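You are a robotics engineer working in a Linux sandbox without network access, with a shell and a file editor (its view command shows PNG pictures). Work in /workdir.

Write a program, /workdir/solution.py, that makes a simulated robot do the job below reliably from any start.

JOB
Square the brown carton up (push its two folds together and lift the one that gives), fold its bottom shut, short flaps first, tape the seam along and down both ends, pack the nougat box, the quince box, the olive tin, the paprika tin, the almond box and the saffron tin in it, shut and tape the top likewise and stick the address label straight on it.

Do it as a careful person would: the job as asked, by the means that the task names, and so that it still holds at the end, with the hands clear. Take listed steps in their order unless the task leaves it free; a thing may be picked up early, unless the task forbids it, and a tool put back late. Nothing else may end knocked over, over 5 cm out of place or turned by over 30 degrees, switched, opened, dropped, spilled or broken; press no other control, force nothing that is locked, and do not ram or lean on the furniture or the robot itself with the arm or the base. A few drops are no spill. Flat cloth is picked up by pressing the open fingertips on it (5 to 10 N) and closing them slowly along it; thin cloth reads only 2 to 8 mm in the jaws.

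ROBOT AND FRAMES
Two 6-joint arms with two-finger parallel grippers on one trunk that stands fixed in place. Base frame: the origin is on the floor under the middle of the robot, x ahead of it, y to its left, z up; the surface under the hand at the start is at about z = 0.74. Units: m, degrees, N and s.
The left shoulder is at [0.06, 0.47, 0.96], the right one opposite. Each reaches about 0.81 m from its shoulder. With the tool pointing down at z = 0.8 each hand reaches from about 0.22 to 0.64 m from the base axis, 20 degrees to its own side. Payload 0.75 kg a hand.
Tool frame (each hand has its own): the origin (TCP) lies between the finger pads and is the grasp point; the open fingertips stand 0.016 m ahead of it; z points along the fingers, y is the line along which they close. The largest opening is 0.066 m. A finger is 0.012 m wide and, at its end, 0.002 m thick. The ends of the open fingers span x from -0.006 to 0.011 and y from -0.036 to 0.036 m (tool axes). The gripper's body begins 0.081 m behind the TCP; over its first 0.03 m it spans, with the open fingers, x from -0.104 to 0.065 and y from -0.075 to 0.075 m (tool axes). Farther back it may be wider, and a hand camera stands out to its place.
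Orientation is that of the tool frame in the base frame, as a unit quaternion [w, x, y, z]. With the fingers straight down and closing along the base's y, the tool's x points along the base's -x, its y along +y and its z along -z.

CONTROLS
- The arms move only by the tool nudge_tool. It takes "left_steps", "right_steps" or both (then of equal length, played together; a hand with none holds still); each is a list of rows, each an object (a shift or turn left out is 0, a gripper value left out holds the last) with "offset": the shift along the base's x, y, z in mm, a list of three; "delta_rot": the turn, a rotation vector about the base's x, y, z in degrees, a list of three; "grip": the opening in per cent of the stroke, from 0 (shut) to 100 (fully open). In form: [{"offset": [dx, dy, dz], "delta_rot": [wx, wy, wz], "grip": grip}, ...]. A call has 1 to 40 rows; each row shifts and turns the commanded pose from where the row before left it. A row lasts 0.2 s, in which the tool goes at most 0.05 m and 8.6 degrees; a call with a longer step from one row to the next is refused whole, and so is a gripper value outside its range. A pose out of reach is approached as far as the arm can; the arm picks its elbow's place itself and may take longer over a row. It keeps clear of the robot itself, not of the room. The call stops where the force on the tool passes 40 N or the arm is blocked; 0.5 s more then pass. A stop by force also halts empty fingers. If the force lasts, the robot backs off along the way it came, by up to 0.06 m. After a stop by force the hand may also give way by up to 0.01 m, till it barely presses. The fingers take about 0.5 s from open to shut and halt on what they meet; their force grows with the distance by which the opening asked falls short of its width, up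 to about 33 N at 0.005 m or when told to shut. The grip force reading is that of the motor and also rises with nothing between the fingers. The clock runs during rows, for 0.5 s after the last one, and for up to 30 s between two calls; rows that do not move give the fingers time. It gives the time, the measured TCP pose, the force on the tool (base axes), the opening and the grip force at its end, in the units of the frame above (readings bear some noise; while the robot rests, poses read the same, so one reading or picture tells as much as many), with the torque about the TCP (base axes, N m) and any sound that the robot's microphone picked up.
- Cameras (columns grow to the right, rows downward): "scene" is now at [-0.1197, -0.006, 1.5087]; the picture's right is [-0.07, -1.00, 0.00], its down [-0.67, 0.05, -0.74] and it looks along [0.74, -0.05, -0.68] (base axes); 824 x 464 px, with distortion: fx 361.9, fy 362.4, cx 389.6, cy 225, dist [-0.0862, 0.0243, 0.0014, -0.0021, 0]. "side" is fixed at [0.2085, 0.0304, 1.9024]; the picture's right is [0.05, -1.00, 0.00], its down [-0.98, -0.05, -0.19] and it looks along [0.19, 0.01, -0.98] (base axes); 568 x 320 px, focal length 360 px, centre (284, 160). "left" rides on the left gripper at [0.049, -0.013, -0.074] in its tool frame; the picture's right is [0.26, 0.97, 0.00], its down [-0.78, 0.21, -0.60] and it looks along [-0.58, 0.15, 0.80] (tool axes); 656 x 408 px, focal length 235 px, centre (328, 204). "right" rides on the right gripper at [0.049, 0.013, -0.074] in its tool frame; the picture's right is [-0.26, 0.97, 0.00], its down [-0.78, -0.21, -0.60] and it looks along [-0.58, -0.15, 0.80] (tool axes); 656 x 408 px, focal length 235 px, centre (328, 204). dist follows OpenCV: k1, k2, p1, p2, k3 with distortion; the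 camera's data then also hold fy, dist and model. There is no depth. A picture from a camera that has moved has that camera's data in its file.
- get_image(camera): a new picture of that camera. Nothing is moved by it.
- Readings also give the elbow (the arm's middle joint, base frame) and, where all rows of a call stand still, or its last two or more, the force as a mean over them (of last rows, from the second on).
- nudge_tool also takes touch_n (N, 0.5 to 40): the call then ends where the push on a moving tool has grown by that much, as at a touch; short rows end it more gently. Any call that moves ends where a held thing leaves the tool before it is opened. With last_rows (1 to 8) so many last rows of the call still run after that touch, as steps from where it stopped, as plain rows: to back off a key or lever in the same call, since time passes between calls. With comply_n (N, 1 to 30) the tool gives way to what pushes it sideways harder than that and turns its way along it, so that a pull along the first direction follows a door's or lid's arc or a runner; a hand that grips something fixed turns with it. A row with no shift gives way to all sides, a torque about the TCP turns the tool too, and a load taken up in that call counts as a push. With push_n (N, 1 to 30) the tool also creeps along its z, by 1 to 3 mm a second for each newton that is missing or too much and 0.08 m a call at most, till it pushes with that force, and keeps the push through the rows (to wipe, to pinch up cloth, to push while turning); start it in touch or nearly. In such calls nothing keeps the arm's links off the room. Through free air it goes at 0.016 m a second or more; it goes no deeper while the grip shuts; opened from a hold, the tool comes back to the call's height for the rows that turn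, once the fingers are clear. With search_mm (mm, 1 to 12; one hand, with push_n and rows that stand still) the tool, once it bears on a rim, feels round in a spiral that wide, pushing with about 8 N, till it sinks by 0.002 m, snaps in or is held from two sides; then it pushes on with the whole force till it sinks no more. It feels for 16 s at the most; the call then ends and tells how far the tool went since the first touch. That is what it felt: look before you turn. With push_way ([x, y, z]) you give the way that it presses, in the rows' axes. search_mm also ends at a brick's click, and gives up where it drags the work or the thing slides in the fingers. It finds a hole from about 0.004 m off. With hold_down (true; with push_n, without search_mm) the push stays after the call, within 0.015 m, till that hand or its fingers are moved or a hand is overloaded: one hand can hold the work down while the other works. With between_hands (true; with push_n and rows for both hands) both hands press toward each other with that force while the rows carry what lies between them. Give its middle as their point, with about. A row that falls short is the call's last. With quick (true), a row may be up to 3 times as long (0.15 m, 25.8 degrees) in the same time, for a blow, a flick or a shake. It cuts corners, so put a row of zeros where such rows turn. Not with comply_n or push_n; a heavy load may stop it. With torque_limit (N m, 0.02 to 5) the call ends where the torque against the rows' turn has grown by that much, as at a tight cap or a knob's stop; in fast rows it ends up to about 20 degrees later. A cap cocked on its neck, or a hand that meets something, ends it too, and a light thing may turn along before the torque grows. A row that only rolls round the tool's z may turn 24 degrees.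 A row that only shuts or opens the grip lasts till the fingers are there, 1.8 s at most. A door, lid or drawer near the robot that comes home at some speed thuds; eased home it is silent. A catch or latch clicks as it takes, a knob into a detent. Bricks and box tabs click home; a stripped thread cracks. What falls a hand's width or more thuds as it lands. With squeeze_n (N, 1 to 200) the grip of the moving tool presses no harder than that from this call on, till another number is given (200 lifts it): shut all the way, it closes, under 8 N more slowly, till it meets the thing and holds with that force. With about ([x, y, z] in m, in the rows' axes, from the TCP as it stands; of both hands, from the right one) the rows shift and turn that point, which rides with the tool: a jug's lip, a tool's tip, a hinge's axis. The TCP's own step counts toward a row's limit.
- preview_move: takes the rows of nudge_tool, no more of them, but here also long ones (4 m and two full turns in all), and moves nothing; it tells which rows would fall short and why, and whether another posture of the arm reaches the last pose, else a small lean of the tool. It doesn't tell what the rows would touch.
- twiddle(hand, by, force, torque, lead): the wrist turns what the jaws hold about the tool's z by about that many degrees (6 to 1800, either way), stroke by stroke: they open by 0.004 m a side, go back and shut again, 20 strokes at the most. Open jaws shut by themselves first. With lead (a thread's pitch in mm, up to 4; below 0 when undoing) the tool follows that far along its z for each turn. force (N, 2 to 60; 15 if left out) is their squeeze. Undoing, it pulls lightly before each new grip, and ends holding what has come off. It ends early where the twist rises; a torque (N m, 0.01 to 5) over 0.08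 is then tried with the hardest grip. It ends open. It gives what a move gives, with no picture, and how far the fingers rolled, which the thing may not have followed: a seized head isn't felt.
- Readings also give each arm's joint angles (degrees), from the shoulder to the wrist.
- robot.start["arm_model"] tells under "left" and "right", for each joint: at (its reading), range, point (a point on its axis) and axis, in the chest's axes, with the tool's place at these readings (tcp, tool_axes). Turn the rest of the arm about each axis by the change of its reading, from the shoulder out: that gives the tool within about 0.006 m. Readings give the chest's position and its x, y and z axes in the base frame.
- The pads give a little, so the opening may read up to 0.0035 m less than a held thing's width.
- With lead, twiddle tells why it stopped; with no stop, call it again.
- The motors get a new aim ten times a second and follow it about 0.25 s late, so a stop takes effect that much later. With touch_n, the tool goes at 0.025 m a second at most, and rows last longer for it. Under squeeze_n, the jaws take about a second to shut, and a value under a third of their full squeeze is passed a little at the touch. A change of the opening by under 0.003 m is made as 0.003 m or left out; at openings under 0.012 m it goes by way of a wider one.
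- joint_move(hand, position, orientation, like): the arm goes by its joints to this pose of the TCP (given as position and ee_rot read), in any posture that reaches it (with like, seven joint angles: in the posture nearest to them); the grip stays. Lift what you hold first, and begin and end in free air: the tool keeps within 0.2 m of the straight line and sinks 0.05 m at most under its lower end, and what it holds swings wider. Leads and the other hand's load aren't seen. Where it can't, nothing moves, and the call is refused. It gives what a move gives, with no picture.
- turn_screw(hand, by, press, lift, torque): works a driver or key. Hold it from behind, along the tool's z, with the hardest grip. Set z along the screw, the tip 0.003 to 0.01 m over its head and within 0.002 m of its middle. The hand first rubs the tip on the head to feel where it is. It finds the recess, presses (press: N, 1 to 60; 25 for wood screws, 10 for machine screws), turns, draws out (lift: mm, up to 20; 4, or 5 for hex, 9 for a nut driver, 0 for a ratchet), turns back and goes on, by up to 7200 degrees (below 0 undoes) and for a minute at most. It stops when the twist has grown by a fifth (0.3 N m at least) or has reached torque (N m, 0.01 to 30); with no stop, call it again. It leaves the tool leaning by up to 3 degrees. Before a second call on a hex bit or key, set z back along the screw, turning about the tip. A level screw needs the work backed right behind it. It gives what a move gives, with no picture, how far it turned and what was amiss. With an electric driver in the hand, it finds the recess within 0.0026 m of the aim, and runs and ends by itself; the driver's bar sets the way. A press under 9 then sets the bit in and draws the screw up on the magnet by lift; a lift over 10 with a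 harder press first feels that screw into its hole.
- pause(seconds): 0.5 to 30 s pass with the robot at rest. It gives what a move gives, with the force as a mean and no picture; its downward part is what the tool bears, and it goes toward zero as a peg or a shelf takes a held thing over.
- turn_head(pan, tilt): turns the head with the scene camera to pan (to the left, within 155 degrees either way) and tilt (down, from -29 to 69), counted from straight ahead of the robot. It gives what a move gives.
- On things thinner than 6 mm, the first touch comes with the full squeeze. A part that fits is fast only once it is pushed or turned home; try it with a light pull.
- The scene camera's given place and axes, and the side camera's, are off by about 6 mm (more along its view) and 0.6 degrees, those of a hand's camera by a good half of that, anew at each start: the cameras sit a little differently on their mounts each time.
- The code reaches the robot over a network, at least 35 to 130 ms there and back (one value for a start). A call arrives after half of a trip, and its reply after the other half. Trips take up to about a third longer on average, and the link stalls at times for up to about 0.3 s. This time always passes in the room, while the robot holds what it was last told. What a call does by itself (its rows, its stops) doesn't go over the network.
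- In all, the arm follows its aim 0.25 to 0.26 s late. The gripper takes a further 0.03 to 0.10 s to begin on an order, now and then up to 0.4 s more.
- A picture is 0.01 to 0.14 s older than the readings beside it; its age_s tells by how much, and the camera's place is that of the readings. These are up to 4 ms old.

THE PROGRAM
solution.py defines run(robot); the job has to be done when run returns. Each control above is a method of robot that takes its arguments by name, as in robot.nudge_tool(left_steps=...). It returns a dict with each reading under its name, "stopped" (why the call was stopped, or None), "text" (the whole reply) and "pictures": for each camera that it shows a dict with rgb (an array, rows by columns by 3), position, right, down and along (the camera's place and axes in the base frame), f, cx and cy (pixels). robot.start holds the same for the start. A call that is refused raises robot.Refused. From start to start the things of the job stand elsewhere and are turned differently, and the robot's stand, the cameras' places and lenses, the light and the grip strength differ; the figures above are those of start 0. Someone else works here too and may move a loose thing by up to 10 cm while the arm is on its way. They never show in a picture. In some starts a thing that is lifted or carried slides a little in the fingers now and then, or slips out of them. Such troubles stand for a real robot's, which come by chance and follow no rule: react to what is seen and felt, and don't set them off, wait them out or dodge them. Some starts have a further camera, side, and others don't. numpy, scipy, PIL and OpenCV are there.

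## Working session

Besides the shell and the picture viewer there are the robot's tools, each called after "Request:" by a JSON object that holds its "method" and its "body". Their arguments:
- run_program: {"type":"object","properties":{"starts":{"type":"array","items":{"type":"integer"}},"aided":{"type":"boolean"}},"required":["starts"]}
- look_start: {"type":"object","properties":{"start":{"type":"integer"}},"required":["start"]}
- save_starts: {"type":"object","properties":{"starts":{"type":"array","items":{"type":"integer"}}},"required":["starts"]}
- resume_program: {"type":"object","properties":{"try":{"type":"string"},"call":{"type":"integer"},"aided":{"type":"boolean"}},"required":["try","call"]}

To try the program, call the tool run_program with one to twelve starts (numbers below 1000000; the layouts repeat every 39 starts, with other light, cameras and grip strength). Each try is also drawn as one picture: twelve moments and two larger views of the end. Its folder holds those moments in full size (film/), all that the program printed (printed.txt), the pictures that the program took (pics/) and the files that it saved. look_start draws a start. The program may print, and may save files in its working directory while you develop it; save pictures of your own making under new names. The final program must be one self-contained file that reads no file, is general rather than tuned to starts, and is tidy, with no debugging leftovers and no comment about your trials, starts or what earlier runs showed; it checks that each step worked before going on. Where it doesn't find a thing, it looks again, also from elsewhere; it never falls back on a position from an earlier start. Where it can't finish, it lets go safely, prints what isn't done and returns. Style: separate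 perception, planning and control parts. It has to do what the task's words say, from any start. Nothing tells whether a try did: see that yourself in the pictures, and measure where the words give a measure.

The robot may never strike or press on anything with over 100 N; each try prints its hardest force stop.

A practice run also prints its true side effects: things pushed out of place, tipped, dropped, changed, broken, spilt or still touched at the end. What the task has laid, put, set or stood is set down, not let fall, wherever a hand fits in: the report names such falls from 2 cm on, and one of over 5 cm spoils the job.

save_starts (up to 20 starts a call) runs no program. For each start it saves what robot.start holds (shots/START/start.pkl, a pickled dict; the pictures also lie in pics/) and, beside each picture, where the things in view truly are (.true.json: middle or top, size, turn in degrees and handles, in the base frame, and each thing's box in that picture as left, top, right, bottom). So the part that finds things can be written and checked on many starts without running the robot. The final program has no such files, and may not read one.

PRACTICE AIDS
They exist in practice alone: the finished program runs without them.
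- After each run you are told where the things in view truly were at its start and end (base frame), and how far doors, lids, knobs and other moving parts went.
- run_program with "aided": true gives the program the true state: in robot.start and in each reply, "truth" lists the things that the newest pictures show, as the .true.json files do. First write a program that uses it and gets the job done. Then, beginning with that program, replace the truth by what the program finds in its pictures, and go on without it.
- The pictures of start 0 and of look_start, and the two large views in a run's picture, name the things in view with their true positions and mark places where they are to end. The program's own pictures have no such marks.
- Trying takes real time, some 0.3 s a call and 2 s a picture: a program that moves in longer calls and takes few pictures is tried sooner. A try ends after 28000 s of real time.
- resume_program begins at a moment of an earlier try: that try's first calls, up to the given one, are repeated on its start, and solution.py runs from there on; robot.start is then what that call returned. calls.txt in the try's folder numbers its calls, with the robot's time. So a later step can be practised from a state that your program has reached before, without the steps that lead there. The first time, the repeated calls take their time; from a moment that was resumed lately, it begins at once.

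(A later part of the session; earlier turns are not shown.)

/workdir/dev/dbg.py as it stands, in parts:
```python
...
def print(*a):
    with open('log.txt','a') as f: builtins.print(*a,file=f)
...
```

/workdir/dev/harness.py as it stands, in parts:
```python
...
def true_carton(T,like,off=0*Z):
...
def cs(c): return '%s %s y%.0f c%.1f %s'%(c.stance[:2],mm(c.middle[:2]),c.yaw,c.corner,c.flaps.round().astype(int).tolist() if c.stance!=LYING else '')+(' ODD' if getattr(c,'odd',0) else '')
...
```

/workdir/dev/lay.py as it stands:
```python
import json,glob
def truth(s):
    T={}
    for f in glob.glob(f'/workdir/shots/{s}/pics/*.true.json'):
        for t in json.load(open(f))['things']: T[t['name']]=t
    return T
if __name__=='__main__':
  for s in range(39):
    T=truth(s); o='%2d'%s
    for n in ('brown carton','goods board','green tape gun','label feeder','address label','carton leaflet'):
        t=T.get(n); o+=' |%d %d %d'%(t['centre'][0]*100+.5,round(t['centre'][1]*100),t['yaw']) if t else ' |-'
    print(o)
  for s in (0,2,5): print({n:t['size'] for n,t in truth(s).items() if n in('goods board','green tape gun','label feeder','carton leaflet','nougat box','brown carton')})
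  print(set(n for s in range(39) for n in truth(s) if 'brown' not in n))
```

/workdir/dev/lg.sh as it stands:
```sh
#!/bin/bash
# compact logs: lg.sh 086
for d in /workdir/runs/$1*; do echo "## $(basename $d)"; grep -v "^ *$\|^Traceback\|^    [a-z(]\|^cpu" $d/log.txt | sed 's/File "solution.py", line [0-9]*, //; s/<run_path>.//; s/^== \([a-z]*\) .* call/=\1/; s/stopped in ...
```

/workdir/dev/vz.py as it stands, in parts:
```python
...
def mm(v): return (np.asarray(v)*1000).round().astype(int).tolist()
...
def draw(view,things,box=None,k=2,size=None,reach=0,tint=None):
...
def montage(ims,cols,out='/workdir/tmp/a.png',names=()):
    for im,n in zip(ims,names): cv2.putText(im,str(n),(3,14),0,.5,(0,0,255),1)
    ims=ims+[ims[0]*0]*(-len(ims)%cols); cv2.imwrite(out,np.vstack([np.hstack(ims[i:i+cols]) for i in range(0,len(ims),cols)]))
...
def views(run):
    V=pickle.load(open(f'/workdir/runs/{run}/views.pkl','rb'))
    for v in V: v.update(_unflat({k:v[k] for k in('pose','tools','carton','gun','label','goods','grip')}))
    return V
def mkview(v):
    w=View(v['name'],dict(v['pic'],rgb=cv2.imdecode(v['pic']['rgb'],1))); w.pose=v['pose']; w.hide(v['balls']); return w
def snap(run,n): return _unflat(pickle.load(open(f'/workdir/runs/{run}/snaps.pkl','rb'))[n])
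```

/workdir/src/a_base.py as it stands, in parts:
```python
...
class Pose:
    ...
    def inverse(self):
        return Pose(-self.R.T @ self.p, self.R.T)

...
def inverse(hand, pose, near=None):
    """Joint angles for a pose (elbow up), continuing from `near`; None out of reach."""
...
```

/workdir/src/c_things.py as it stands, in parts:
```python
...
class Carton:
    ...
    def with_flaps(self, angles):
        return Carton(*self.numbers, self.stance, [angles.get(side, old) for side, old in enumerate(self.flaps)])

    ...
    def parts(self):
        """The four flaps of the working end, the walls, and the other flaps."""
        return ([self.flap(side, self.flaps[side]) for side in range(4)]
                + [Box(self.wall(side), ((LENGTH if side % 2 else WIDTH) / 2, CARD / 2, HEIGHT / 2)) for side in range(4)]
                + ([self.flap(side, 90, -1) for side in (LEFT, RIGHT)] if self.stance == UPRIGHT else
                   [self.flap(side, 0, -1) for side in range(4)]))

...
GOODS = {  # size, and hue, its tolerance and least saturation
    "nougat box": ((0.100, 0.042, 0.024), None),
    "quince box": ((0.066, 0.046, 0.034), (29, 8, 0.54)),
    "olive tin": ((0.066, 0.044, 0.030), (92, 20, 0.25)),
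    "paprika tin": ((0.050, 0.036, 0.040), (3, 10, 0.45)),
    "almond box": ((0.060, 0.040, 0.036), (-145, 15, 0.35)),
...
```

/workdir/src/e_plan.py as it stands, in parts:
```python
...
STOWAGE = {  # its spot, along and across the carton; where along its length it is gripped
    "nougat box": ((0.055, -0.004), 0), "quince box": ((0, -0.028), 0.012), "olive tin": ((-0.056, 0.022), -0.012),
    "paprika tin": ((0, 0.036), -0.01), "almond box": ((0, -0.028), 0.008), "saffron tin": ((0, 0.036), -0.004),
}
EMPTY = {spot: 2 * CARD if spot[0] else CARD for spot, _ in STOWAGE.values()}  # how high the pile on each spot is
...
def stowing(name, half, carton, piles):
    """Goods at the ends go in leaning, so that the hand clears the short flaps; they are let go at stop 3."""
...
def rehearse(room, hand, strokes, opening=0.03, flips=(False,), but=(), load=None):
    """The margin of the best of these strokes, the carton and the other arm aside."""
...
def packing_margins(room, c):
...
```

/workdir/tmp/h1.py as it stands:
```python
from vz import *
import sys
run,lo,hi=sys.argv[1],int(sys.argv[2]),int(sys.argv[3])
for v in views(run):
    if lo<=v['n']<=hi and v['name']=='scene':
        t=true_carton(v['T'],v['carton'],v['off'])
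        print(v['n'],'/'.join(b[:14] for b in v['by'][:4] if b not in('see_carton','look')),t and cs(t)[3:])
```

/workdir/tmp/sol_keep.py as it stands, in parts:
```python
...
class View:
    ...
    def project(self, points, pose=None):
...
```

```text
start 180: the program ran to its end; ended at 1087 s after 542 calls; force stops 0; side effects: none; picture: runs/112_start180/film.png
truly, at the start (base frame, m): brown carton middle [0.459, 0.018, 0.742], turned -105.0 degrees; nougat box middle [0.472, 0.354, 0.762], turned 107.0 degrees; brown carton inside top [0.419, 0.029, 0.813], turned -105.0 degrees; quince box middle [0.564, 0.328, 0.767], turned 107.0 degrees; olive tin middle [0.533, 0.428, 0.765], turned 107.0 degrees; paprika tin middle [0.643, 0.342, 0.77], turned 107.0 degrees; almond box middle [0.61, 0.451, 0.768], turned 107.0 degrees; saffron tin middle [0.688, 0.415, 0.762], turned 107.0 degrees; address label middle [0.52, -0.506, 0.815], turned -77.0 degrees; brown carton back bottom flap middle [0.342, -0.095, 0.751], turned to 0.0 degrees (shut 90.0, open 0.0); brown carton back wall middle [0.423, -0.117, 0.751], turned to 178.0 degrees (shut 90.0, open 0.0); brown carton front bottom flap middle [0.379, 0.04, 0.742], turned to 0.0 degrees (shut 90.0, open 0.0); brown carton left bottom flap middle [0.392, 0.072, 0.748], turned to 0.0 degrees (shut 90.0, open 0.0); brown carton left wall middle [0.469, 0.051, 0.748], turned to 2.0 degrees (shut 90.0, open 0.0); brown carton back top flap middle [0.503, -0.14, 0.751], turned to 0.0 degrees (shut 90.0, open 0.0); brown carton front top flap middle [0.54, -0.005, 0.742], turned to 0.0 degrees (shut 90.0, open 0.0)
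truly, at the end (base frame, m): brown carton middle [0.332, 0.031, 0.79], turned 30.0 degrees; nougat box middle [0.42, -0.006, 0.759], turned 119.0 degrees; brown carton inside top [0.368, -0.031, 0.748], turned 30.0 degrees; quince box middle [0.39, -0.055, 0.76], turned -71.0 degrees; olive tin middle [0.305, -0.044, 0.762], turned -60.0 degrees; paprika tin middle [0.351, 0.0, 0.763], turned 120.0 degrees; almond box middle [0.381, -0.055, 0.795], turned 119.0 degrees; saffron tin middle [0.349, 0.002, 0.795], turned 117.0 degrees; address label middle [0.39, -0.065, 0.84], turned -61.0 degrees; label feeder middle [0.557, -0.497, 0.777], turned -77.0 degrees; green tape gun middle [0.512, -0.317, 0.769], turned 5.0 degrees; goods board middle [0.568, 0.384, 0.745], turned 107.0 degrees
truly, parts that move: brown carton back bottom flap turns from 90 (shut) to 0 (open) degrees: 0 at the start, -10.5 to 90.6 on the way, 90 at the end; brown carton back wall turns from 90 (shut) to 0 (open) degrees: 178 at the start, 45 to 178 on the way, 90.4 at the end; brown carton front bottom flap turns from 90 (shut) to 0 (open) degrees: 0 at the start, -1.3 to 90.6 on the way, 90 at the end; brown carton left bottom flap turns from 90 (shut) to 0 (open) degrees: 0 at the start, 0 to 142.1 on the way, 89.7 at the end; brown carton left wall turns from 90 (shut) to 0 (open) degrees: 2 at the start, 2 to 135 on the way, 89.6 at the end; brown carton back top flap turns from 90 (shut) to 0 (open) degrees: 0 at the start, -125 to 90.6 on the way, 90.5 at the end; brown carton front top flap turns from 90 (shut) to 0 (open) degrees: 0 at the start, -120.4 to 90.6 on the way, 90.5 at the end; brown carton left top flap turns from 90 (shut) to 0 (open) degrees: 0 at the start, -1.4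 to 139.4 on the way, 91.7 at the end

start 181: the program ran to its end; ended at 1159 s after 567 calls; force stops 1, the hardest at 51 N; side effects: none; picture: runs/112_start181/film.png
truly, at the start (base frame, m): brown carton middle [0.436, 0.08, 0.742], turned -72.0 degrees; nougat box middle [0.423, 0.276, 0.762], turned 176.0 degrees; brown carton inside top [0.396, 0.067, 0.813], turned -72.0 degrees; quince box middle [0.48, 0.353, 0.767], turned 176.0 degrees; olive tin middle [0.376, 0.359, 0.765], turned 176.0 degrees; paprika tin middle [0.494, 0.432, 0.77], turned 176.0 degrees; almond box middle [0.381, 0.439, 0.768], turned 176.0 degrees; saffron tin middle [0.441, 0.499, 0.762], turned 176.0 degrees; address label middle [0.406, -0.44, 0.815], turned -113.0 degrees; goods board middle [0.429, 0.376, 0.745], turned 176.0 degrees; brown carton front bottom flap middle [0.356, 0.054, 0.742], turned to 0.0 degrees (shut 90.0, open 0.0); brown carton left bottom flap middle [0.349, 0.089, 0.748], turned to 0.0 degrees (shut 90.0, open 0.0); brown carton back bottom flap middle [0.399, -0.079, 0.751], turned to 0.0 degrees (shut 90.0, open 0.0); brown carton left wall middle [0.426, 0.113, 0.748], turned to 2.0 degrees (shut 90.0, open 0.0); brown carton back wall middle [0.478, -0.054, 0.751], turned to 178.0 degrees (shut 90.0, open 0.0); brown carton left top flap middle [0.502, 0.137, 0.748], turned to 0.0 degrees (shut 90.0, open 0.0)
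truly, at the end (base frame, m): brown carton middle [0.311, 0.046, 0.79], turned 35.0 degrees; nougat box middle [0.403, 0.018, 0.759], turned -56.0 degrees; quince box middle [0.374, -0.035, 0.76], turned -68.0 degrees; olive tin middle [0.289, -0.028, 0.762], turned -57.0 degrees; paprika tin middle [0.332, 0.025, 0.763], turned -57.0 degrees; almond box middle [0.371, -0.035, 0.795], turned 124.0 degrees; saffron tin middle [0.336, 0.015, 0.795], turned 124.0 degrees; address label middle [0.378, -0.041, 0.84], turned -57.0 degrees; label feeder middle [0.441, -0.455, 0.777], turned -113.0 degrees; goods board middle [0.429, 0.376, 0.745], turned 176.0 degrees; green tape gun middle [0.447, -0.251, 0.769], turned 6.0 degrees
truly, parts that move: brown carton front bottom flap turns from 90 (shut) to 0 (open) degrees: 0 at the start, -1.5 to 90.4 on the way, 90 at the end; brown carton left bottom flap turns from 90 (shut) to 0 (open) degrees: 0 at the start, 0 to 142 on the way, 89.7 at the end; brown carton back bottom flap turns from 90 (shut) to 0 (open) degrees: 0 at the start, -9.3 to 90.5 on the way, 90 at the end; brown carton left wall turns from 90 (shut) to 0 (open) degrees: 2 at the start, 2 to 135 on the way, 89.4 at the end; brown carton back wall turns from 90 (shut) to 0 (open) degrees: 178 at the start, 45 to 178 on the way, 90.6 at the end; brown carton left top flap turns from 90 (shut) to 0 (open) degrees: 0 at the start, -1.4 to 139.3 on the way, 91.3 at the end; brown carton front top flap turns from 90 (shut) to 0 (open) degrees: 0 at the start, -123.7 to 90.6 on the way, 90.4 at the end; brown carton back top flap turns from 90 (shut) to 0 (open) degrees: 0 at the start, -130.4 to 90.5 on the way, 90.4 at the end

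start 183: the program ran to its end; ended at 1071 s after 526 calls; force stops 0; side effects: none; picture: runs/112_start183/film.png
truly, at the start (base frame, m): brown carton middle [0.45, 0.071, 0.742], turned -116.0 degrees; nougat box middle [0.587, 0.325, 0.762], turned -128.0 degrees; brown carton inside top [0.412, 0.089, 0.813], turned -116.0 degrees; quince box middle [0.556, 0.415, 0.767], turned -128.0 degrees; olive tin middle [0.492, 0.334, 0.765], turned -128.0 degrees; paprika tin middle [0.499, 0.473, 0.77], turned -128.0 degrees; almond box middle [0.429, 0.383, 0.768], turned -128.0 degrees; saffron tin middle [0.414, 0.467, 0.762], turned -128.0 degrees; address label middle [0.504, -0.504, 0.815], turned -96.0 degrees; brown carton back bottom flap middle [0.313, -0.019, 0.751], turned to 0.0 degrees (shut 90.0, open 0.0); brown carton back wall middle [0.389, -0.055, 0.751], turned to 178.0 degrees (shut 90.0, open 0.0); goods board middle [0.508, 0.387, 0.745], turned -128.0 degrees; brown carton front bottom flap middle [0.374, 0.107, 0.742], turned to 0.0 degrees (shut 90.0, open 0.0); brown carton left bottom flap middle [0.393, 0.137, 0.748], turned to 0.0 degrees (shut 90.0, open 0.0); brown carton back top flap middle [0.464, -0.092, 0.751], turned to 0.0 degrees (shut 90.0, open 0.0); brown carton left wall middle [0.465, 0.102, 0.748], turned to 2.0 degrees (shut 90.0, open 0.0)
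truly, at the end (base frame, m): brown carton middle [0.325, 0.04, 0.79], turned 29.0 degrees; nougat box middle [0.411, 0.005, 0.759], turned -62.0 degrees; brown carton inside top [0.36, -0.023, 0.748], turned 29.0 degrees; quince box middle [0.378, -0.046, 0.76], turned 103.0 degrees; olive tin middle [0.294, -0.031, 0.762], turned 116.0 degrees; paprika tin middle [0.342, 0.013, 0.763], turned 119.0 degrees; almond box middle [0.37, -0.043, 0.795], turned -60.0 degrees; saffron tin middle [0.344, 0.011, 0.795], turned 116.0 degrees; address label middle [0.381, -0.054, 0.84], turned -62.0 degrees; label feeder middle [0.541, -0.508, 0.777], turned -96.0 degrees; goods board middle [0.508, 0.387, 0.745], turned -128.0 degrees; green tape gun middle [0.464, -0.311, 0.769], turned 12.0 degrees
truly, parts that move: brown carton back bottom flap turns from 90 (shut) to 0 (open) degrees: 0 at the start, -9.9 to 90.5 on the way, 90 at the end; brown carton back wall turns from 90 (shut) to 0 (open) degrees: 178 at the start, 45 to 178 on the way, 90.6 at the end; brown carton front bottom flap turns from 90 (shut) to 0 (open) degrees: 0 at the start, -1.5 to 90.4 on the way, 90.3 at the end; brown carton left bottom flap turns from 90 (shut) to 0 (open) degrees: 0 at the start, 0 to 141.8 on the way, 89.7 at the end; brown carton back top flap turns from 90 (shut) to 0 (open) degrees: 0 at the start, -122.7 to 90.7 on the way, 90.6 at the end; brown carton left wall turns from 90 (shut) to 0 (open) degrees: 2 at the start, 2 to 135 on the way, 89.4 at the end; brown carton left top flap turns from 90 (shut) to 0 (open) degrees: 0 at the start, -2.1 to 139.4 on the way, 93.2 at the end; brown carton front top flap turns from 90 (shut) to 0 (open) degrees: 0 at the start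, -124 to 90.7 on the way, 90.6 at the end

start 184: the program ran to its end; ended at 1170 s after 648 calls; force stops 0; side effects: none; picture: runs/112_start184/film.png
truly, at the start (base frame, m): brown carton middle [0.454, 0.006, 0.742], turned -97.0 degrees; nougat box middle [0.536, 0.252, 0.762], turned -131.0 degrees; brown carton inside top [0.412, 0.011, 0.813], turned -97.0 degrees; quince box middle [0.51, 0.343, 0.767], turned -131.0 degrees; olive tin middle [0.442, 0.265, 0.765], turned -131.0 degrees; paprika tin middle [0.455, 0.403, 0.77], turned -131.0 degrees; almond box middle [0.381, 0.317, 0.768], turned -131.0 degrees; saffron tin middle [0.37, 0.402, 0.762], turned -131.0 degrees; address label middle [0.519, -0.492, 0.815], turned -79.0 degrees; brown carton front bottom flap middle [0.37, 0.016, 0.742], turned to 0.0 degrees (shut 90.0, open 0.0); brown carton back bottom flap middle [0.354, -0.123, 0.751], turned to 0.0 degrees (shut 90.0, open 0.0); brown carton left bottom flap middle [0.378, 0.051, 0.748], turned to 0.0 degrees (shut 90.0, open 0.0); brown carton back wall middle [0.437, -0.132, 0.751], turned to 178.0 degrees (shut 90.0, open 0.0); brown carton left wall middle [0.458, 0.041, 0.748], turned to 2.0 degrees (shut 90.0, open 0.0); goods board middle [0.46, 0.317, 0.745], turned -131.0 degrees; brown carton left top flap middle [0.537, 0.032, 0.748], turned to 0.0 degrees (shut 90.0, open 0.0)
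truly, at the end (base frame, m): brown carton middle [0.348, 0.027, 0.79], turned 31.0 degrees; nougat box middle [0.435, -0.007, 0.759], turned -61.0 degrees; brown carton inside top [0.385, -0.034, 0.748], turned 31.0 degrees; quince box middle [0.406, -0.055, 0.76], turned 110.0 degrees; olive tin middle [0.322, -0.045, 0.762], turned -60.0 degrees; paprika tin middle [0.365, -0.001, 0.763], turned -61.0 degrees; almond box middle [0.399, -0.058, 0.795], turned -58.0 degrees; saffron tin middle [0.368, -0.004, 0.795], turned 118.0 degrees; address label middle [0.405, -0.065, 0.841], turned -59.0 degrees; label feeder middle [0.557, -0.484, 0.777], turned -79.0 degrees; goods board middle [0.46, 0.317, 0.745], turned -131.0 degrees; green tape gun middle [0.464, -0.31, 0.769], turned 8.0 degrees
truly, parts that move: brown carton front bottom flap turns from 90 (shut) to 0 (open) degrees: 0 at the start, -3.1 to 90.5 on the way, 90.1 at the end; brown carton back bottom flap turns from 90 (shut) to 0 (open) degrees: 0 at the start, -8.8 to 90.6 on the way, 90 at the end; brown carton left bottom flap turns from 90 (shut) to 0 (open) degrees: 0 at the start, 0 to 139.8 on the way, 89.7 at the end; brown carton back wall turns from 90 (shut) to 0 (open) degrees: 178 at the start, 45 to 178 on the way, 90.5 at the end; brown carton left wall turns from 90 (shut) to 0 (open) degrees: 2 at the start, 2 to 135 on the way, 89.5 at the end; brown carton left top flap turns from 90 (shut) to 0 (open) degrees: 0 at the start, -1.5 to 139.5 on the way, 90 at the end; brown carton front top flap turns from 90 (shut) to 0 (open) degrees: 0 at the start, -122.6 to 90.6 on the way, 90.3 at the end; brown carton back top flap turns from 90 (shut) to 0 (open) degrees: 0 at the start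, -129.6 to 90.6 on the way, 90.3 at the end

start 185: the program ran to its end; ended at 1152 s after 564 calls; force stops 0; side effects: none; picture: runs/112_start185/film.png
truly, at the start (base frame, m): nougat box middle [0.623, 0.414, 0.762], turned -105.0 degrees; brown carton inside top [0.391, 0.166, 0.813], turned -120.0 degrees; quince box middle [0.559, 0.485, 0.767], turned -105.0 degrees; olive tin middle [0.532, 0.384, 0.765], turned -105.0 degrees; paprika tin middle [0.484, 0.515, 0.77], turned -105.0 degrees; almond box middle [0.455, 0.405, 0.768], turned -105.0 degrees; saffron tin middle [0.407, 0.476, 0.762], turned -105.0 degrees; address label middle [0.448, -0.465, 0.815], turned -58.0 degrees; brown carton back bottom flap middle [0.285, 0.065, 0.751], turned to 0.0 degrees (shut 90.0, open 0.0); brown carton back wall middle [0.358, 0.023, 0.751], turned to 178.0 degrees (shut 90.0, open 0.0); brown carton back top flap middle [0.431, -0.018, 0.751], turned to 0.0 degrees (shut 90.0, open 0.0); brown carton front bottom flap middle [0.354, 0.186, 0.742], turned to 0.0 degrees (shut 90.0, open 0.0); brown carton left bottom flap middle [0.375, 0.215, 0.748], turned to 0.0 degrees (shut 90.0, open 0.0); brown carton left wall middle [0.445, 0.175, 0.748], turned to 2.0 degrees (shut 90.0, open 0.0); brown carton front top flap middle [0.5, 0.103, 0.742], turned to 0.0 degrees (shut 90.0, open 0.0); goods board middle [0.526, 0.44, 0.745], turned -105.0 degrees
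truly, at the end (base frame, m): brown carton middle [0.325, 0.041, 0.79], turned 33.0 degrees; nougat box middle [0.421, 0.012, 0.759], turned -57.0 degrees; quince box middle [0.382, -0.04, 0.76], turned 122.0 degrees; olive tin middle [0.303, -0.03, 0.762], turned -58.0 degrees; paprika tin middle [0.347, 0.015, 0.763], turned -60.0 degrees; almond box middle [0.381, -0.041, 0.795], turned 122.0 degrees; saffron tin middle [0.352, 0.013, 0.795], turned -57.0 degrees; address label middle [0.386, -0.05, 0.84], turned -58.0 degrees; label feeder middle [0.48, -0.445, 0.777], turned -58.0 degrees; goods board middle [0.526, 0.44, 0.745], turned -105.0 degrees; green tape gun middle [0.436, -0.271, 0.769], turned -3.0 degrees
truly, parts that move: brown carton back bottom flap turns from 90 (shut) to 0 (open) degrees: 0 at the start, -10.3 to 90.5 on the way, 90 at the end; brown carton back wall turns from 90 (shut) to 0 (open) degrees: 178 at the start, 45 to 178 on the way, 90.5 at the end; brown carton back top flap turns from 90 (shut) to 0 (open) degrees: 0 at the start, -128 to 90.6 on the way, 90.5 at the end; brown carton front bottom flap turns from 90 (shut) to 0 (open) degrees: 0 at the start, -1.5 to 90.5 on the way, 90 at the end; brown carton left bottom flap turns from 90 (shut) to 0 (open) degrees: 0 at the start, 0 to 140.5 on the way, 89.7 at the end; brown carton left wall turns from 90 (shut) to 0 (open) degrees: 2 at the start, 2 to 135 on the way, 89.5 at the end; brown carton front top flap turns from 90 (shut) to 0 (open) degrees: 0 at the start, -123.5 to 90.6 on the way, 90.5 at the end; brown carton left top flap turns from 90 (shut) to 0 (open) degrees: 0 at the start, 0 to 139.1 on the way, 92.4 at the end
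```

```bash
cd /workdir; dev/lg.sh 112 150 | sed 's/ t[0-9]* *=/ =/g; s/  */ /g' | awk '/^ (abreast|span|far)/{printf "%s;",$0; next}{print}' | cut -c1-330
```

```text
## 112_start152
=finding 0 t0 
=squaring 75 t150 
=standing 112 t227 
 which 121 on [393, 8] y-90 c85.2 [0, -1, 0, 0] !!VISION on [395, 12] y-90 c89.1 [-1, 1, 1, 0]
=folding 121 t248 
 abreast 174 2.3/6 1.0/0 1.0/0 0.8/-3 z 1 1; span True [1, -2] c89.8 90 90;=taping 181 t377 
 far 9:4.1 w22.4;=turning 245 =packing 275 t574 
 quince box 315 !!VISION [5, 6, 0] -4 tilt 0
 dropped 319 quince box True [66, 46, 34] [396, 616, 767] true ([396, 616, 767], 0)
=folding 402 t840 
 abreast 427 0.8/0 0.5/-8 0.4/-11 1.0/0 z 1 2; abreast 455 1.1/0 0.9/0 0.9/0 0.8/-2 z 2 1; span True [1, -2] c90.2 90 90;=taping 464 t991 
 far 9:3.9 w22.4; gun 493 al 33 sd -2 up 12 p 55 roll 1 yaw -1 | true al 42 sd 2 up 12 p 57 roll 1 yaw -0 shift [0, -1, 4] turn [3. 2. 3.] w22.7 
=sticking 525 t1088 
 !548 t1121 send 1 (right hand): the held thing left the tool; the commanded [-2.6, -0.2, -1.8] [1.1, -0.5, 2.0]
=putting 562 == end call 616 t1256 
## 112_start161
=finding 0 t0 
=squaring 47 t103 
=standing 78 =folding 87 t195 
 abreast 138 2.8/9 1.0/0 0.9/0 0.9/0 z 3 1; span True [3, -2] c89.4 90 90;=taping 147 t336 
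 far 9:3.4 12:4.3 w21.9;=turning 217 =packing 245 =folding 369 t748 
 abreast 396 0.9/0 0.2/-11 0.2/-14 1.0/-2 z 0 -2; abreast 410 1.2/0 1.1/0 0.9/-1 0.8/0 z 3 2; span True [0, -3] c90.6 90 90;=taping 419 t869 
 far 9:3.2 13:4.3 w21.8;=sticking 488 t973 
 address label 490 !!VISION [-8, 0, 1] -1 tilt 0
 address label 492 !!VISION [-8, 0, 3] -1 tilt 0
=putting 521 == end call 521 t1034 
## 112_start170
=finding 0 t0 
=squaring 47 t97 
=standing 76 =folding 85 t184 
 abreast 136 2.4/7 1.0/0 0.9/-1 0.8/0 z 3 1; span True [1, -4] c89.7 90 90;=taping 145 t311 
 far 9:3.0 14:4.7 w21.9;=turning 206 =packing 237 t490 
 !276 t567 send 3 (left hand): the force on the tool passed its limit at 40 [-2.0, -0.4, 6.1] [0.9, 0.2, -0.2]
 quince box 280 !!VISION [9, 3, 0] -3 tilt 0
 dropped 284 quince box True [66, 46, 34] [488, 449, 767] true ([487, 452, 767], 0)
=folding 369 t737 
 abreast 395 0.9/0 0.6/-7 0.5/-11 1.0/0 z 1 -2; abreast 406 1.2/0 0.8/-1 0.9/-1 0.9/1 z 3 1; span True [1, -4] c90.3 90 90;=taping 415 t855 
 !425 t868 send right hand out of reach, approached as far as the arm can [-6.3, 5.8, 26.1] [0.8, 0.6, -4.7]
 far 9:1.9 14:3.2 15:3.9 w21.9; !481 t947 send right hand out of reach, approached as far as the arm can [0.3, -0.7, -1.2] [-0.6, 0.3, -1.7]
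 !483 t949 send right hand out of reach, approached as far as the arm can [0.0, 0.3, -1.4] [0.6, 1.1, -2.7]
 tape 490 up [382, -16] y32 c90.3 [90, 89, 90, 90] d [-1, 1] -0.8 0.0
 taped False lid 0.11 near 0.05 far 0.00
 tape 495 up [382, -16] y32 c90.8 [90, 89, 90, 90] !!VISION up [381, -16] y32 c90.8 [89, 43, 89, 38]
 abreast 519 1.5/2 1.1/1 0.7/0 0.9/5 z 4 1; span True [1, -4] c90.3 90 90; far 9:4.6 w21.9;=sticking 588 =putting 621 == end call 621 t1187 
## 112_start171
=finding 0 t0 
=squaring 66 t146 
=standing 97 =folding 106 t237 
 abreast 157 2.6/8 0.9/-4 0.9/0 0.9/6 z 1 2; span True [5, -2] c89.9 90 90;=taping 166 t363 
 far 9:3.6 12:4.8 w22.5;=turning 233 =packing 261 t543 
 paprika tin 335 !!VISION [5, 3, 0] -9 tilt 0
 dropped 339 paprika tin True [50, 36, 40] [531, 519, 770] true ([529, 519, 770], 0)
=folding 387 t768 
 abreast 428 1.0/0 0.5/-10 0.4/-14 1.0/0 z 2 0; abreast 453 1.2/1 0.9/0 0.9/0 0.9/3 z 2 2; span True [2, -2] c90.2 90 90;=taping 462 t967 
 far 9:2.7 14:3.9 w21.8;=sticking 529 =putting 562 == end call 594 t1193 
## 112_start172
=finding 0 t0 
=squaring 74 t139 
=standing 105 t208 
 which 114 on [441, -22] y-105 c80.5 [-1, -1, 0, 0] d [1, 1] -1.4 3.2
=folding 114 t229 
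 fold_short_flaps 155 on [390, -2] y-88 c90.7 [85, 1, 78, 0] !!VISION on [391, -1] y-88 c90.9 [83, 1, 93, 0]
 line_up 158 on [390, -2] y-88 c90.7 [85, 0, 78, -1] !!VISION on [392, -1] y-88 c90.8 [83, 1, 93, 0]
 !191 t404 send 4 (right hand): the arm was blocked (hand on something outsi [-1.9, 0.1, 3.5] [2.3, -1.5, 0.0]
 abreast 191 2.8/9 1.8/23 1.0/0 z 0 0; which 195 on [369, -74] y40 c90.0 [82, 0, 84, 7] !!VISION on [361, -70] y38 c95.1 [82, 0, 83, 1]
 shut_long_flaps 196 on [369, -74] y40 c90.0 [82, 0, 84, 7] !!VISION on [364, -70] y38 c93.4 [81, 14, 83, 3]
 line_up 198 on [369, -74] y-140 c90.0 [84, 7, 80, 10] !!VISION on [365, -70] y-143 c92.9 [78, 2, 78, 14]
 abreast 273 2.5/8 0.8/-3 0.8/-1 0.9/6 z 1 2; span True [2, 0] c89.8 90 90;=taping 282 t600 
 far 9:3.2 13:4.8 w22.5; gun 319 al 94 sd 4 up 12 p 46 roll -4 yaw 2 | true al 88 sd -6 up 11 p 44 roll 1 yaw -2 shift [4, -1, -1] turn [ 1. -0. 3.] w22.5 
=turning 351 t711 
=packing 381 =folding 493 t996 
 line_up 512 up [417, 6] y32 c90.2 [89, -74, 73, -73] !!VISION up [404, 30] y32 c89.8 [88, -74, 73, -77]
 line_up 515 up [417, 6] y32 c90.2 [89, -74, 73, -73] !!VISION up [404, 30] y30 c89.5 [88, -74, 73, -76]
 line_up 531 up [416, 6] y32 c90.2 [89, -74, 74, -73] !!VISION up [402, 32] y31 c89.9 [87, -73, 71, -76]
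 line_up 534 up [416, 6] y32 c90.2 [89, -74, 74, -73] !!VISION up [402, 32] y30 c88.7 [87, -73, 71, -76]
 line_up 550 up [416, 6] y32 c90.2 [89, -74, 74, -73] !!VISION up [402, 30] y32 c89.6 [87, -73, 74, -76]
 line_up 553 up [416, 6] y32 c90.2 [89, -74, 74, -73] !!VISION up [402, 32] y30 c89.0 [87, -73, 74, -76]
 in run
 in shut_top
 in fold_short_flaps
Failure: the short flaps do not stay folded

## 112_start178
=finding 0 t0 
=squaring 46 t98 
=standing 77 =folding 86 t189 
 abreast 136 2.2/7 0.9/-2 0.9/0 0.9/4 z 1 1; span True [0, 0] c89.7 90 90;=taping 145 t320 
 far 9:3.2 13:4.1 w22.1; gun 179 al 43 sd 0 up 12 p 58 roll -1 yaw 2 | true al 32 sd -8 up 13 p 56 roll 2 yaw -2 shift [11, 2, 0] turn [ 0. -1. 1.] w22.1 
 gun 181 al 88 sd 1 up 12 p 44 roll -0 yaw -0 | true al 83 sd -7 up 12 p 43 roll 4 yaw -3 shift [11, 1, 2] turn [ 0. -1. 1.] w22.1 
 gun 183 al 127 sd -3 up -19 p 35 roll 1 yaw -1 | true al 124 sd -10 up -17 p 34 roll 5 yaw -3 shift [11, 1, 3] turn [-0. -1. 1.] w22.1 
=turning 212 =packing 242 t508 
 dropped 325 paprika tin True [50, 36, 40] [456, 421, 770] true ([455, 422, 770], 0)
=folding 371 t731 
 abreast 398 1.4/2 0.3/-19 0.3/-16 1.0/0 z -1 -1; abreast 428 1.1/0 0.9/0 1.0/0 0.8/2 z 1 1; span True [0, -1] c90.4 90 90;=taping 437 t887 
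 far 9:3.3 13:3.6 15:3.8 w21.8;=sticking 502 =putting 532 == end call 532 t1048 
## 112_start179
=finding 0 t0 
=squaring 45 t96 
 POP FAILED 0 -0.0015 ly [383, 20] y-100 c1.7 -> ly [375, -1] y-101 c2.0 -183/5 175/10; -173/5 170/11; -159/6 162/26; -148/10 142/105; -173/8 168/1
=standing 101 =folding 110 t232 
 abreast 163 2.5/8 1.0/0 0.9/0 0.8/6 z 2 2; span True [4, -2] c89.4 90 90;=taping 171 t364 
 far 9:4.3 w22.4;=turning 241 t473 
=packing 267 t555 
 in pack
 in stow
 in line_up
 in approach
Failure: the left hand has no room to work

## 112_start180
=finding 0 t0 
=squaring 46 t101 
=standing 77 =folding 86 t189 
 abreast 154 2.3/6 0.9/-2 0.9/-1 0.8/0 z 2 1; span True [3, -3] c89.4 90 90;=taping 163 t360 
 far 9:3.3 13:5.0 w22.1;=turning 231 =packing 262 =folding 377 t747 
 abreast 420 1.1/2 0.5/-9 0.5/-11 1.0/0 z 1 0; abreast 431 1.2/1 0.9/0 0.9/0 0.9/3 z 2 2; span True [0, -3] c90.4 90 90;=taping 438 t914 
 far 9:3.1 13:4.3 w21.8;=sticking 501 =putting 542 == end call 542 t1087 
## 112_start181
=finding 0 t0 
=squaring 46 t101 
=standing 91 =folding 100 t212 
 abreast 165 2.4/7 1.0/0 1.0/0 0.8/0 z 1 1; span True [1, 0] c88.5 90 90;=taping 174 t383 
 far 9:3.8 11:4.6 w22.4; gun 211 al 91 sd 3 up 12 p 45 roll -1 yaw -0 | true al 87 sd -4 up 13 p 44 roll 2 yaw -3 shift [0, 0, 3] turn [2. 3. 3.] w22.4 
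=turning 240 t486 
=packing 271 t572 
 !325 t675 send 3 (left hand): the force on the tool passed its limit at 51 [0.4, 0.8, 4.2] [0.1, 1.0, -0.7]
 olive tin 329 !!VISION [16, 5, 0] 3 tilt 0
 dropped 333 olive tin True [66, 44, 30] [399, 310, 765] true ([397, 309, 765], 0)
 !372 t769 send 5 (left hand): the held thing left the tool; the commanded p [-0.3, 0.3, -1.8] [0.9, 0.3, 0.5]
 dropped 379 almond box True [60, 40, 36] [400, 439, 768] true ([397, 440, 768], 0)
=folding 411 t842 
 abreast 438 1.2/3 0.4/-13 0.4/-14 1.0/1 z 0 -1; abreast 468 1.3/1 0.9/0 0.9/0 0.8/0 z 1 1; span True [1, -1] c90.7 90 90;=taping 474 t994 
 far 9:2.9 14:4.5 w22.4;=sticking 537 =putting 567 == end call 567 t1158 
## 112_start183
=finding 0 t0 
=squaring 46 t95 
=standing 77 =folding 86 t184 
 abreast 151 2.4/7 0.9/-2 0.9/0 0.9/6 z 2 1; span True [-2, -2] c88.7 90 90;=taping 160 t357 
 gun 179 al -139 sd -3 up -38 p 74 roll 1 yaw 9 | true al -130 sd -3 up -41 p 77 roll -0 yaw 10 shift [8, 0, 1] turn [ 1. -4. -2.] w21.9 
 far 9:4.8 w21.9; !208 t434 send right hand out of reach, approached as far as the arm can [1.7, 0.0, 0.7] [0.0, 0.0, -3.3]
=turning 220 =packing 251 t540 
 nougat box 266 !!VISION [-9, 2, 0] 1 tilt 0
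 quince box 282 !!VISION [-10, 3, 0] 1 tilt 0
 !286 t611 send 5 (left hand): the held thing left the tool; the commanded p [1.6, 0.5, -1.2] [1.2, 0.1, -0.1]
 quince box 290 !!VISION [5, 5, 0] 75 tilt 0
 quince box 294 !!VISION [-9, 2, 0] 1 tilt 0
 dropped 294 quince box True [66, 46, 34] [552, 441, 767] true ([560, 438, 767], 0)
 quince box 296 !!VISION [-9, 5, 0] 2 tilt 0
 olive tin 312 !!VISION [-11, 4, 0] 3 tilt 0
 olive tin 314 !!VISION [-10, 4, 0] 3 tilt 0
 paprika tin 332 !!VISION [-10, 4, 0] 0 tilt 0
 almond box 346 !!VISION [-9, 0, 0] 1 tilt 0
 saffron tin 362 !!VISION [-10, 2, 0] 0 tilt 0
=folding 374 t774 
 abreast 400 1.2/1 0.5/-9 0.4/-11 1.0/0 z 1 0; abreast 414 1.3/0 0.9/-1 0.9/0 0.9/2 z 1 1; span True [1, -2] c90.7 90 90;=taping 423 t896 
 far 9:3.2 13:4.3 w21.9;=sticking 483 =putting 526 == end call 526 t1070 
## 112_start184
=finding 0 t0 
=squaring 46 t106 
=standing 77 =folding 86 t195 
 abreast 123 2.3/6 0.9/0 1.0/0 0.8/0 z 2 2; span True [0, -2] c89.5 90 90;=taping 132 t292 
 far 9:3.5 12:4.7 w22.6; gun 168 al 33 sd -5 up 12 p 55 roll 2 yaw -0 | true al 41 sd 1 up 12 p 57 roll 1 yaw -1 shift [2, 1, 3] turn [2. 2. 4.] w22.7 
=turning 210 =packing 240 =folding 357 t677 
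 abreast 384 1.1/1 0.5/-10 0.4/-14 1.0/0 z -1 1; abreast 414 0.7/-1 0.8/-1 0.9/0 0.7/-2 z 2 2; span True [0, -2] c90.5 90 90;=taping 422 t829 
 !434 t843 send 6 (right hand): the held thing left the tool; the commanded [-1.7, 2.9, 5.0] [0.4, 0.2, 1.1]
 far 9:3.1 13:3.7 15:3.4 w22.7; taped False lid 0.27 near 0.12 far 0.01
 tape 514 up [384, -29] y30 c92.2 [90, 89, 90, 90] !!VISION up [381, -30] y30 c92.2 [90, 71, 90, 89]
 line_up 517 up [384, -29] y29 c90.5 [90, 90, 90, 90] !!VISION up [381, -31] y29 c93.0 [90, 72, 90, 88]
 abreast 525 1.0/0 1.0/0 1.0/0 0.9/0 z 1 2; span True [4, -2] c90.5 90 90; far 9:3.3 13:3.2 15:3.5 w22.6; gun 571 al 34 sd -1 up 12 p 55 roll 1 yaw -1 | true al 43 sd 3 up 12 p 57 roll 0 yaw -0 shift [4, 0, 2] turn [3. 6. 4.] w22.7 
=sticking 604 =putting 648 == end call 648 t1169 
## 112_start185
=finding 0 t0 
=squaring 45 t101 
=standing 75 t169 
 which 84 on [428, -19] y-107 c80.2 [-1, -2, 0, 0] d [3, 1] 0.5 0.4
=folding 84 t191 
 abreast 162 2.4/7 1.0/-1 0.9/-1 0.9/5 z 1 2; span True [3, -2] c89.4 90 90;=taping 171 t385 
 far 9:2.7 14:5.4 w22.6; gun 197 al -44 sd 4 up 16 p 66 roll -1 yaw 2 | true al -48 sd -3 up 12 p 66 roll -0 yaw -1 shift [2, -1, 0] turn [3. 2. 3.] w22.6 
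 pin 200 on [353, -59] y33 c89.4 [92, 90, 92, 90] !!VISION on [358, -60] y34 c88.9 [90, 89, 90, 90]
 gun 204 al 38 sd 6 up 12 p 57 roll -3 yaw 2 | true al 30 sd -5 up 12 p 55 roll 1 yaw -1 shift [2, -1, -1] turn [3. 1. 3.] w22.6 
 gun 206 al 90 sd 2 up 12 p 45 roll -3 yaw 2 | true al 81 sd -8 up 13 p 42 roll 4 yaw -2 shift [2, 0, -3] turn [3. 1. 3.] w22.6 
 gun 208 al 130 sd -9 up -16 p 35 roll 3 yaw 3 | true al 125 sd -19 up -11 p 33 roll 12 yaw -1 shift [2, -1, -2] turn [ 1. -4. 1.] w22.2 
=turning 236 t488 
=packing 265 t569 
 paprika tin 332 !!VISION [-7, 3, 0] 4 tilt 0
 saffron tin 361 !!VISION [-7, 2, 0] -1 tilt 0
=folding 378 t772 
 abreast 421 1.1/2 0.4/-13 0.4/-14 1.0/0 z 3 -1; abreast 455 1.1/0 0.9/0 1.0/1 0.9/6 z 1 2; span True [1, -2] c90.5 90 90;=taping 461 t980 
 gun 479 al -136 sd 2 up 31 p 62 roll -0 yaw 5 | true al -138 sd -4 up 26 p 62 roll 1 yaw 3 shift [7, 0, 1] turn [-0. -5. -1.] w21.8 
 far 9:2.8 14:4.4 w21.8; gun 494 al 40 sd 5 up 12 p 58 roll -4 yaw 2 | true al 30 sd -5 up 12 p 56 roll 1 yaw -2 shift [6, 0, -1] turn [-0. -5. 0.] w21.8 
 gun 496 al 86 sd -1 up 12 p 44 roll -1 yaw 1 | true al 80 sd -9 up 14 p 42 roll 5 yaw -2 shift [6, 1, -2] turn [ 0. -5. 0.] w21.8 
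=sticking 527 =putting 564 == end call 564 t1151 
```

```bash
cd /workdir && export PYTHONPATH=dev:tmp:$PYTHONPATH OMP_NUM_THREADS=1 && python3 - <<'EOF'
from vz import *
s=snap('112_start179',267); room=s['room']; V=views('112_start179'); c=V[-1]['carton']; print(cs(c),[ (v['n'],v['by'][0]) for v in V[-4:]])
print(np.round(list(packing_margins(room,c.with_flaps({1:0,3:0})))))
piles=dict(EMPTY)
for name in GOODS:
    half=np.array(GOODS[name][0])/2; st=stowing(name,half,c,piles); piles[STOWAGE[name][0]]+=2*half[2]; q=None; o=[]
    for pose,_ in st[:4]:
        q=inverse('left',pose,q); o.append(None if q is None else q.round().astype(int).tolist())
    print(name,round(rehearse(room,'left',[st],.05,but=GOODS)),o)
for run,calls in (('112_start170',(268,286)),('112_start181',(317,335))):
    for v in views(run):
        if calls[0]<v['n']<calls[1]:
            n='quince box' if run[-1]=='0' else 'olive tin'; t=v['T'].get(n); print(run[-3:],v['n'],v['name'],v['by'][0],t and (mm(t['centre']+v['off']),t['yaw']),mm(v['goods'][n].pose.p),mm(v['tools']['left'].p))
EOF
sed -n '270,278p' runs/112_start170/calls.txt | cut -c1-150
```

```text
up [423, -8] y36 c90.0 [3, -71, -2, -74] [(326, 'see_carton'), (335, 'see_goods'), (344, 'see_carton'), (352, 'see_goods')]
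[57. 19. 13. 13. 23. 12. 20. 36.  5. 15.]
nougat box 5 [[52, 48, 35, 0, 85, -2], [52, 52, 55, 0, 61, -2], [53, 55, 56, -20, 58, 7], [53, 56, 56, -20, 57, 7]]
quince box -10 [[53, 56, 20, 0, 93, -1], [53, 56, 49, 0, 64, -1], [53, 57, 50, 0, 61, -1], [53, 59, 50, 0, 60, -1]]
olive tin 15 [[53, 42, 45, 0, 81, 0], [53, 48, 62, 0, 58, 0], [52, 51, 63, 21, 56, -10], [52, 52, 63, 21, 55, -10]]
paprika tin 22 [[53, 37, 54, 0, 77, -1], [53, 45, 68, 0, 55, -1], [53, 47, 69, 0, 52, -1], [53, 48, 69, 0, 51, -1]]
almond box -99 [None, [53, 55, 44, 0, 70, -1], [53, 56, 46, 0, 67, -1], [53, 57, 46, 0, 65, -1]]
saffron tin 26 [[53, 36, 57, 0, 76, -1], [53, 41, 69, 0, 58, -1], [53, 43, 70, 0, 55, -1], [53, 44, 71, 0, 53, -1]]
170 272 left see_goods ([457, 442, 767], -28.0) [459, 444, 767] [473, 437, 864]
170 280 scene find_dropped ([487, 452, 767], -27.0) [456, 441, 767] [329, 470, 1059]
170 282 left look_closely ([487, 452, 767], -27.0) [496, 454, 767] [492, 510, 889]
170 284 left look_closely ([487, 452, 767], -27.0) [496, 454, 767] [515, 456, 891]
181 320 left see_goods ([378, 358, 765], 176.0) [384, 361, 765] [375, 358, 860]
181 329 scene find_dropped ([397, 309, 765], 177.0) [378, 359, 765] [330, 470, 1059]
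181 331 left look_closely ([397, 309, 765], 177.0) [413, 314, 765] [413, 358, 892]
181 333 left look_closely ([397, 309, 765], 177.0) [413, 314, 765] [442, 301, 888]
270 554.9 s nudge_tool
271 562.5 s nudge_tool
272 562.5 s get_image
273 564.5 s nudge_tool
274 565.3 s nudge_tool
275 566.1 s nudge_tool
276 567.7 s nudge_tool
277 572.4 s nudge_tool
278 573.8 s nudge_tool
```

```bash
cd /workdir && export PYTHONPATH=dev:tmp:$PYTHONPATH OMP_NUM_THREADS=1 && cat > tmp/r1.py <<'EOF'
from vz import *
import sys
ims=[];N=[]
for run,ns in eval(sys.argv[1]):
    V=views(run)
    for i,v in enumerate(V):
        if v['n'] in ns and v['name']=='scene':
            w=mkview(v); c=V[min(i+1,len(V)-1)]['carton']; p=w.project(c.top); r=125; t=true_carton(v['T'],c,v['off'])
            print(v['n'],v['by'][:3],cs(v['carton']),'->',cs(c),'true',t and cs(t))
            ims.append(draw(w,c.parts() if len(sys.argv)<3 else [],np.r_[p-(r,r*.8),p+(r,r*.9)],size=(440,374))); N.append(run[-3:]+' %d'%v['n'])
montage(ims,min(3,len(ims)),names=N)
EOF
python3 tmp/r1.py "[('112_start172',(154,155,508,509,512))]"; python3 tmp/h1.py 112_start172 493 513 | cut -c1-140
```

```text
154 ['see_which', 'see_which', 'fold_short_flaps'] on [394, -7] y-89 c90.9 [2, 1, 2, 1] -> on [391, -1] y-88 c91.0 [83, 1, 83, 0] true on [390, -2] y-88 c90.7 [85, 1, 78, 0]
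496 line_up/fold_short_fla [417, 6] y32 c90.2 [0, -74, 0, -73]
508 see_which/see_which/fold_short_fla/shut_top None
509 fold_short_fla/shut_top None
512 line_up/fold_short_fla [417, 6] y32 c90.2 [89, -74, 73, -73]Traceback (most recent call last):
  File "/workdir/tmp/r1.py", line 10, in <module>
    ims.append(draw(w,c.parts() if len(sys.argv)<3 else [],np.r_[p-(r,r*.8),p+(r,r*.9)],size=(440,374))); N.append(run[-3:]+' %d'%v['n'])
               ~~~~^^^^^^^^^^^^^^^^^^^^^^^^^^^^^^^^^^^^^^^^^^^^^^^^^^^^^^^^^^^^^^^^^^^^^^^^^^^^^^^^^^^^
  File "/workdir/dev/vz.py", line 11, in draw
    im=np.uint8(np.clip(view.rgb*215*(.6+.4*view.clear[...,None]),0,255))[...,::-1]; O=[Outline(p,view) for p in things]
                                                                                        ~~~~~~~^^^^^^^^
  File "<string>", line 415, in __init__
TypeError: object of type 'Box' has no len()
```

View /workdir/tmp/a.png

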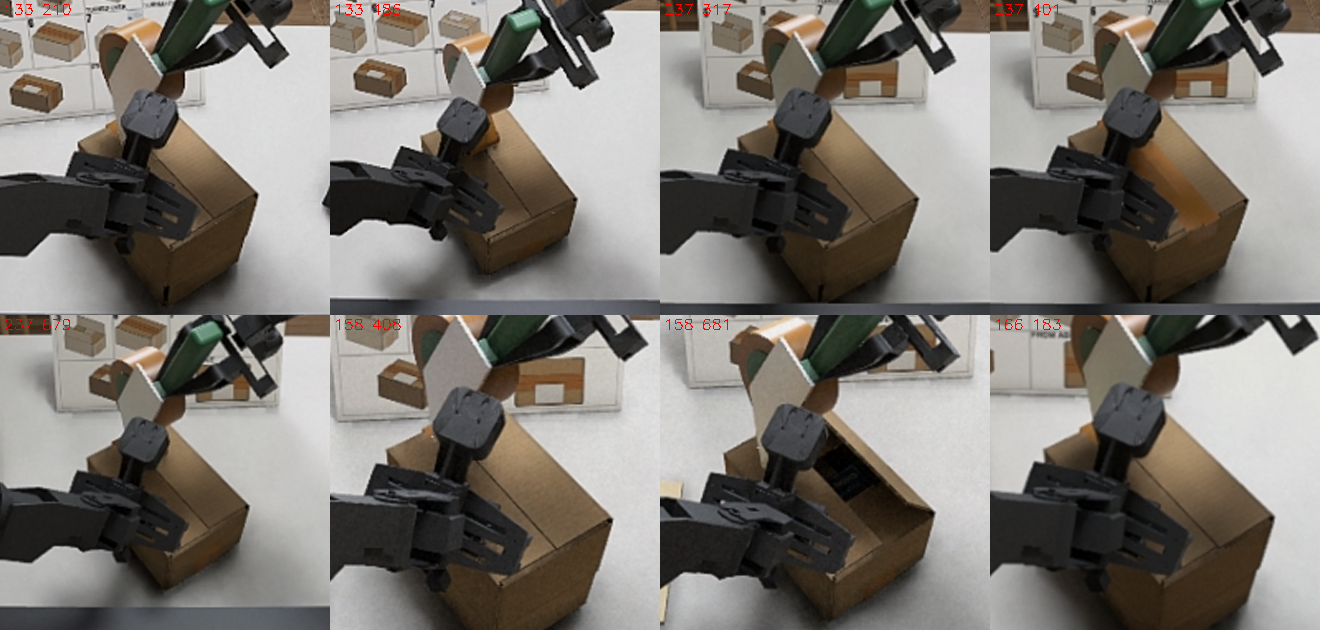

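```bash
cd /workdir && export PYTHONPATH=dev:tmp:$PYTHONPATH OMP_NUM_THREADS=1 && sed -i 's/draw(w,c.parts() if/draw(w,[c.parts()] if/' tmp/r1.py && python3 tmp/r1.py "[('112_start172',(154,155,496,508,509,512))]"
```

```text
154 ['see_which', 'see_which', 'fold_short_flaps'] on [394, -7] y-89 c90.9 [2, 1, 2, 1] -> on [391, -1] y-88 c91.0 [83, 1, 83, 0] true on [390, -2] y-88 c90.7 [85, 1, 78, 0]
155 ['see_carton', 'see_carton', 'fold_short_flaps'] on [391, -1] y-88 c91.0 [83, 1, 83, 0] -> on [391, -1] y-88 c90.9 [83, 1, 93, 0] true on [390, -2] y-88 c90.7 [85, 1, 78, 0]
496 ['see_carton', 'see_carton', 'line_up'] up [420, 5] y32 c90.9 [2, -74, 1, -77] -> up [420, 5] y33 c90.6 [2, -74, 1, -77] true up [417, 6] y32 c90.2 [0, -74, 0, -73]
508 ['see_which', 'see_which', 'fold_short_flaps'] up [420, 5] y33 c90.6 [2, -74, 1, -77] -> up [419, 5] y33 c90.9 [84, -74, 83, -77] true None
509 ['see_carton', 'see_carton', 'fold_short_flaps'] up [419, 5] y33 c90.9 [84, -74, 83, -77] -> up [419, 6] y33 c90.3 [88, -74, 73, -77] true None
512 ['see_carton', 'see_carton', 'line_up'] up [419, 6] y33 c90.3 [88, -74, 73, -77] -> up [404, 30] y32 c89.8 [88, -74, 73, -77] true up [417, 6] y32 c90.2 [89, -74, 73, -73]
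```

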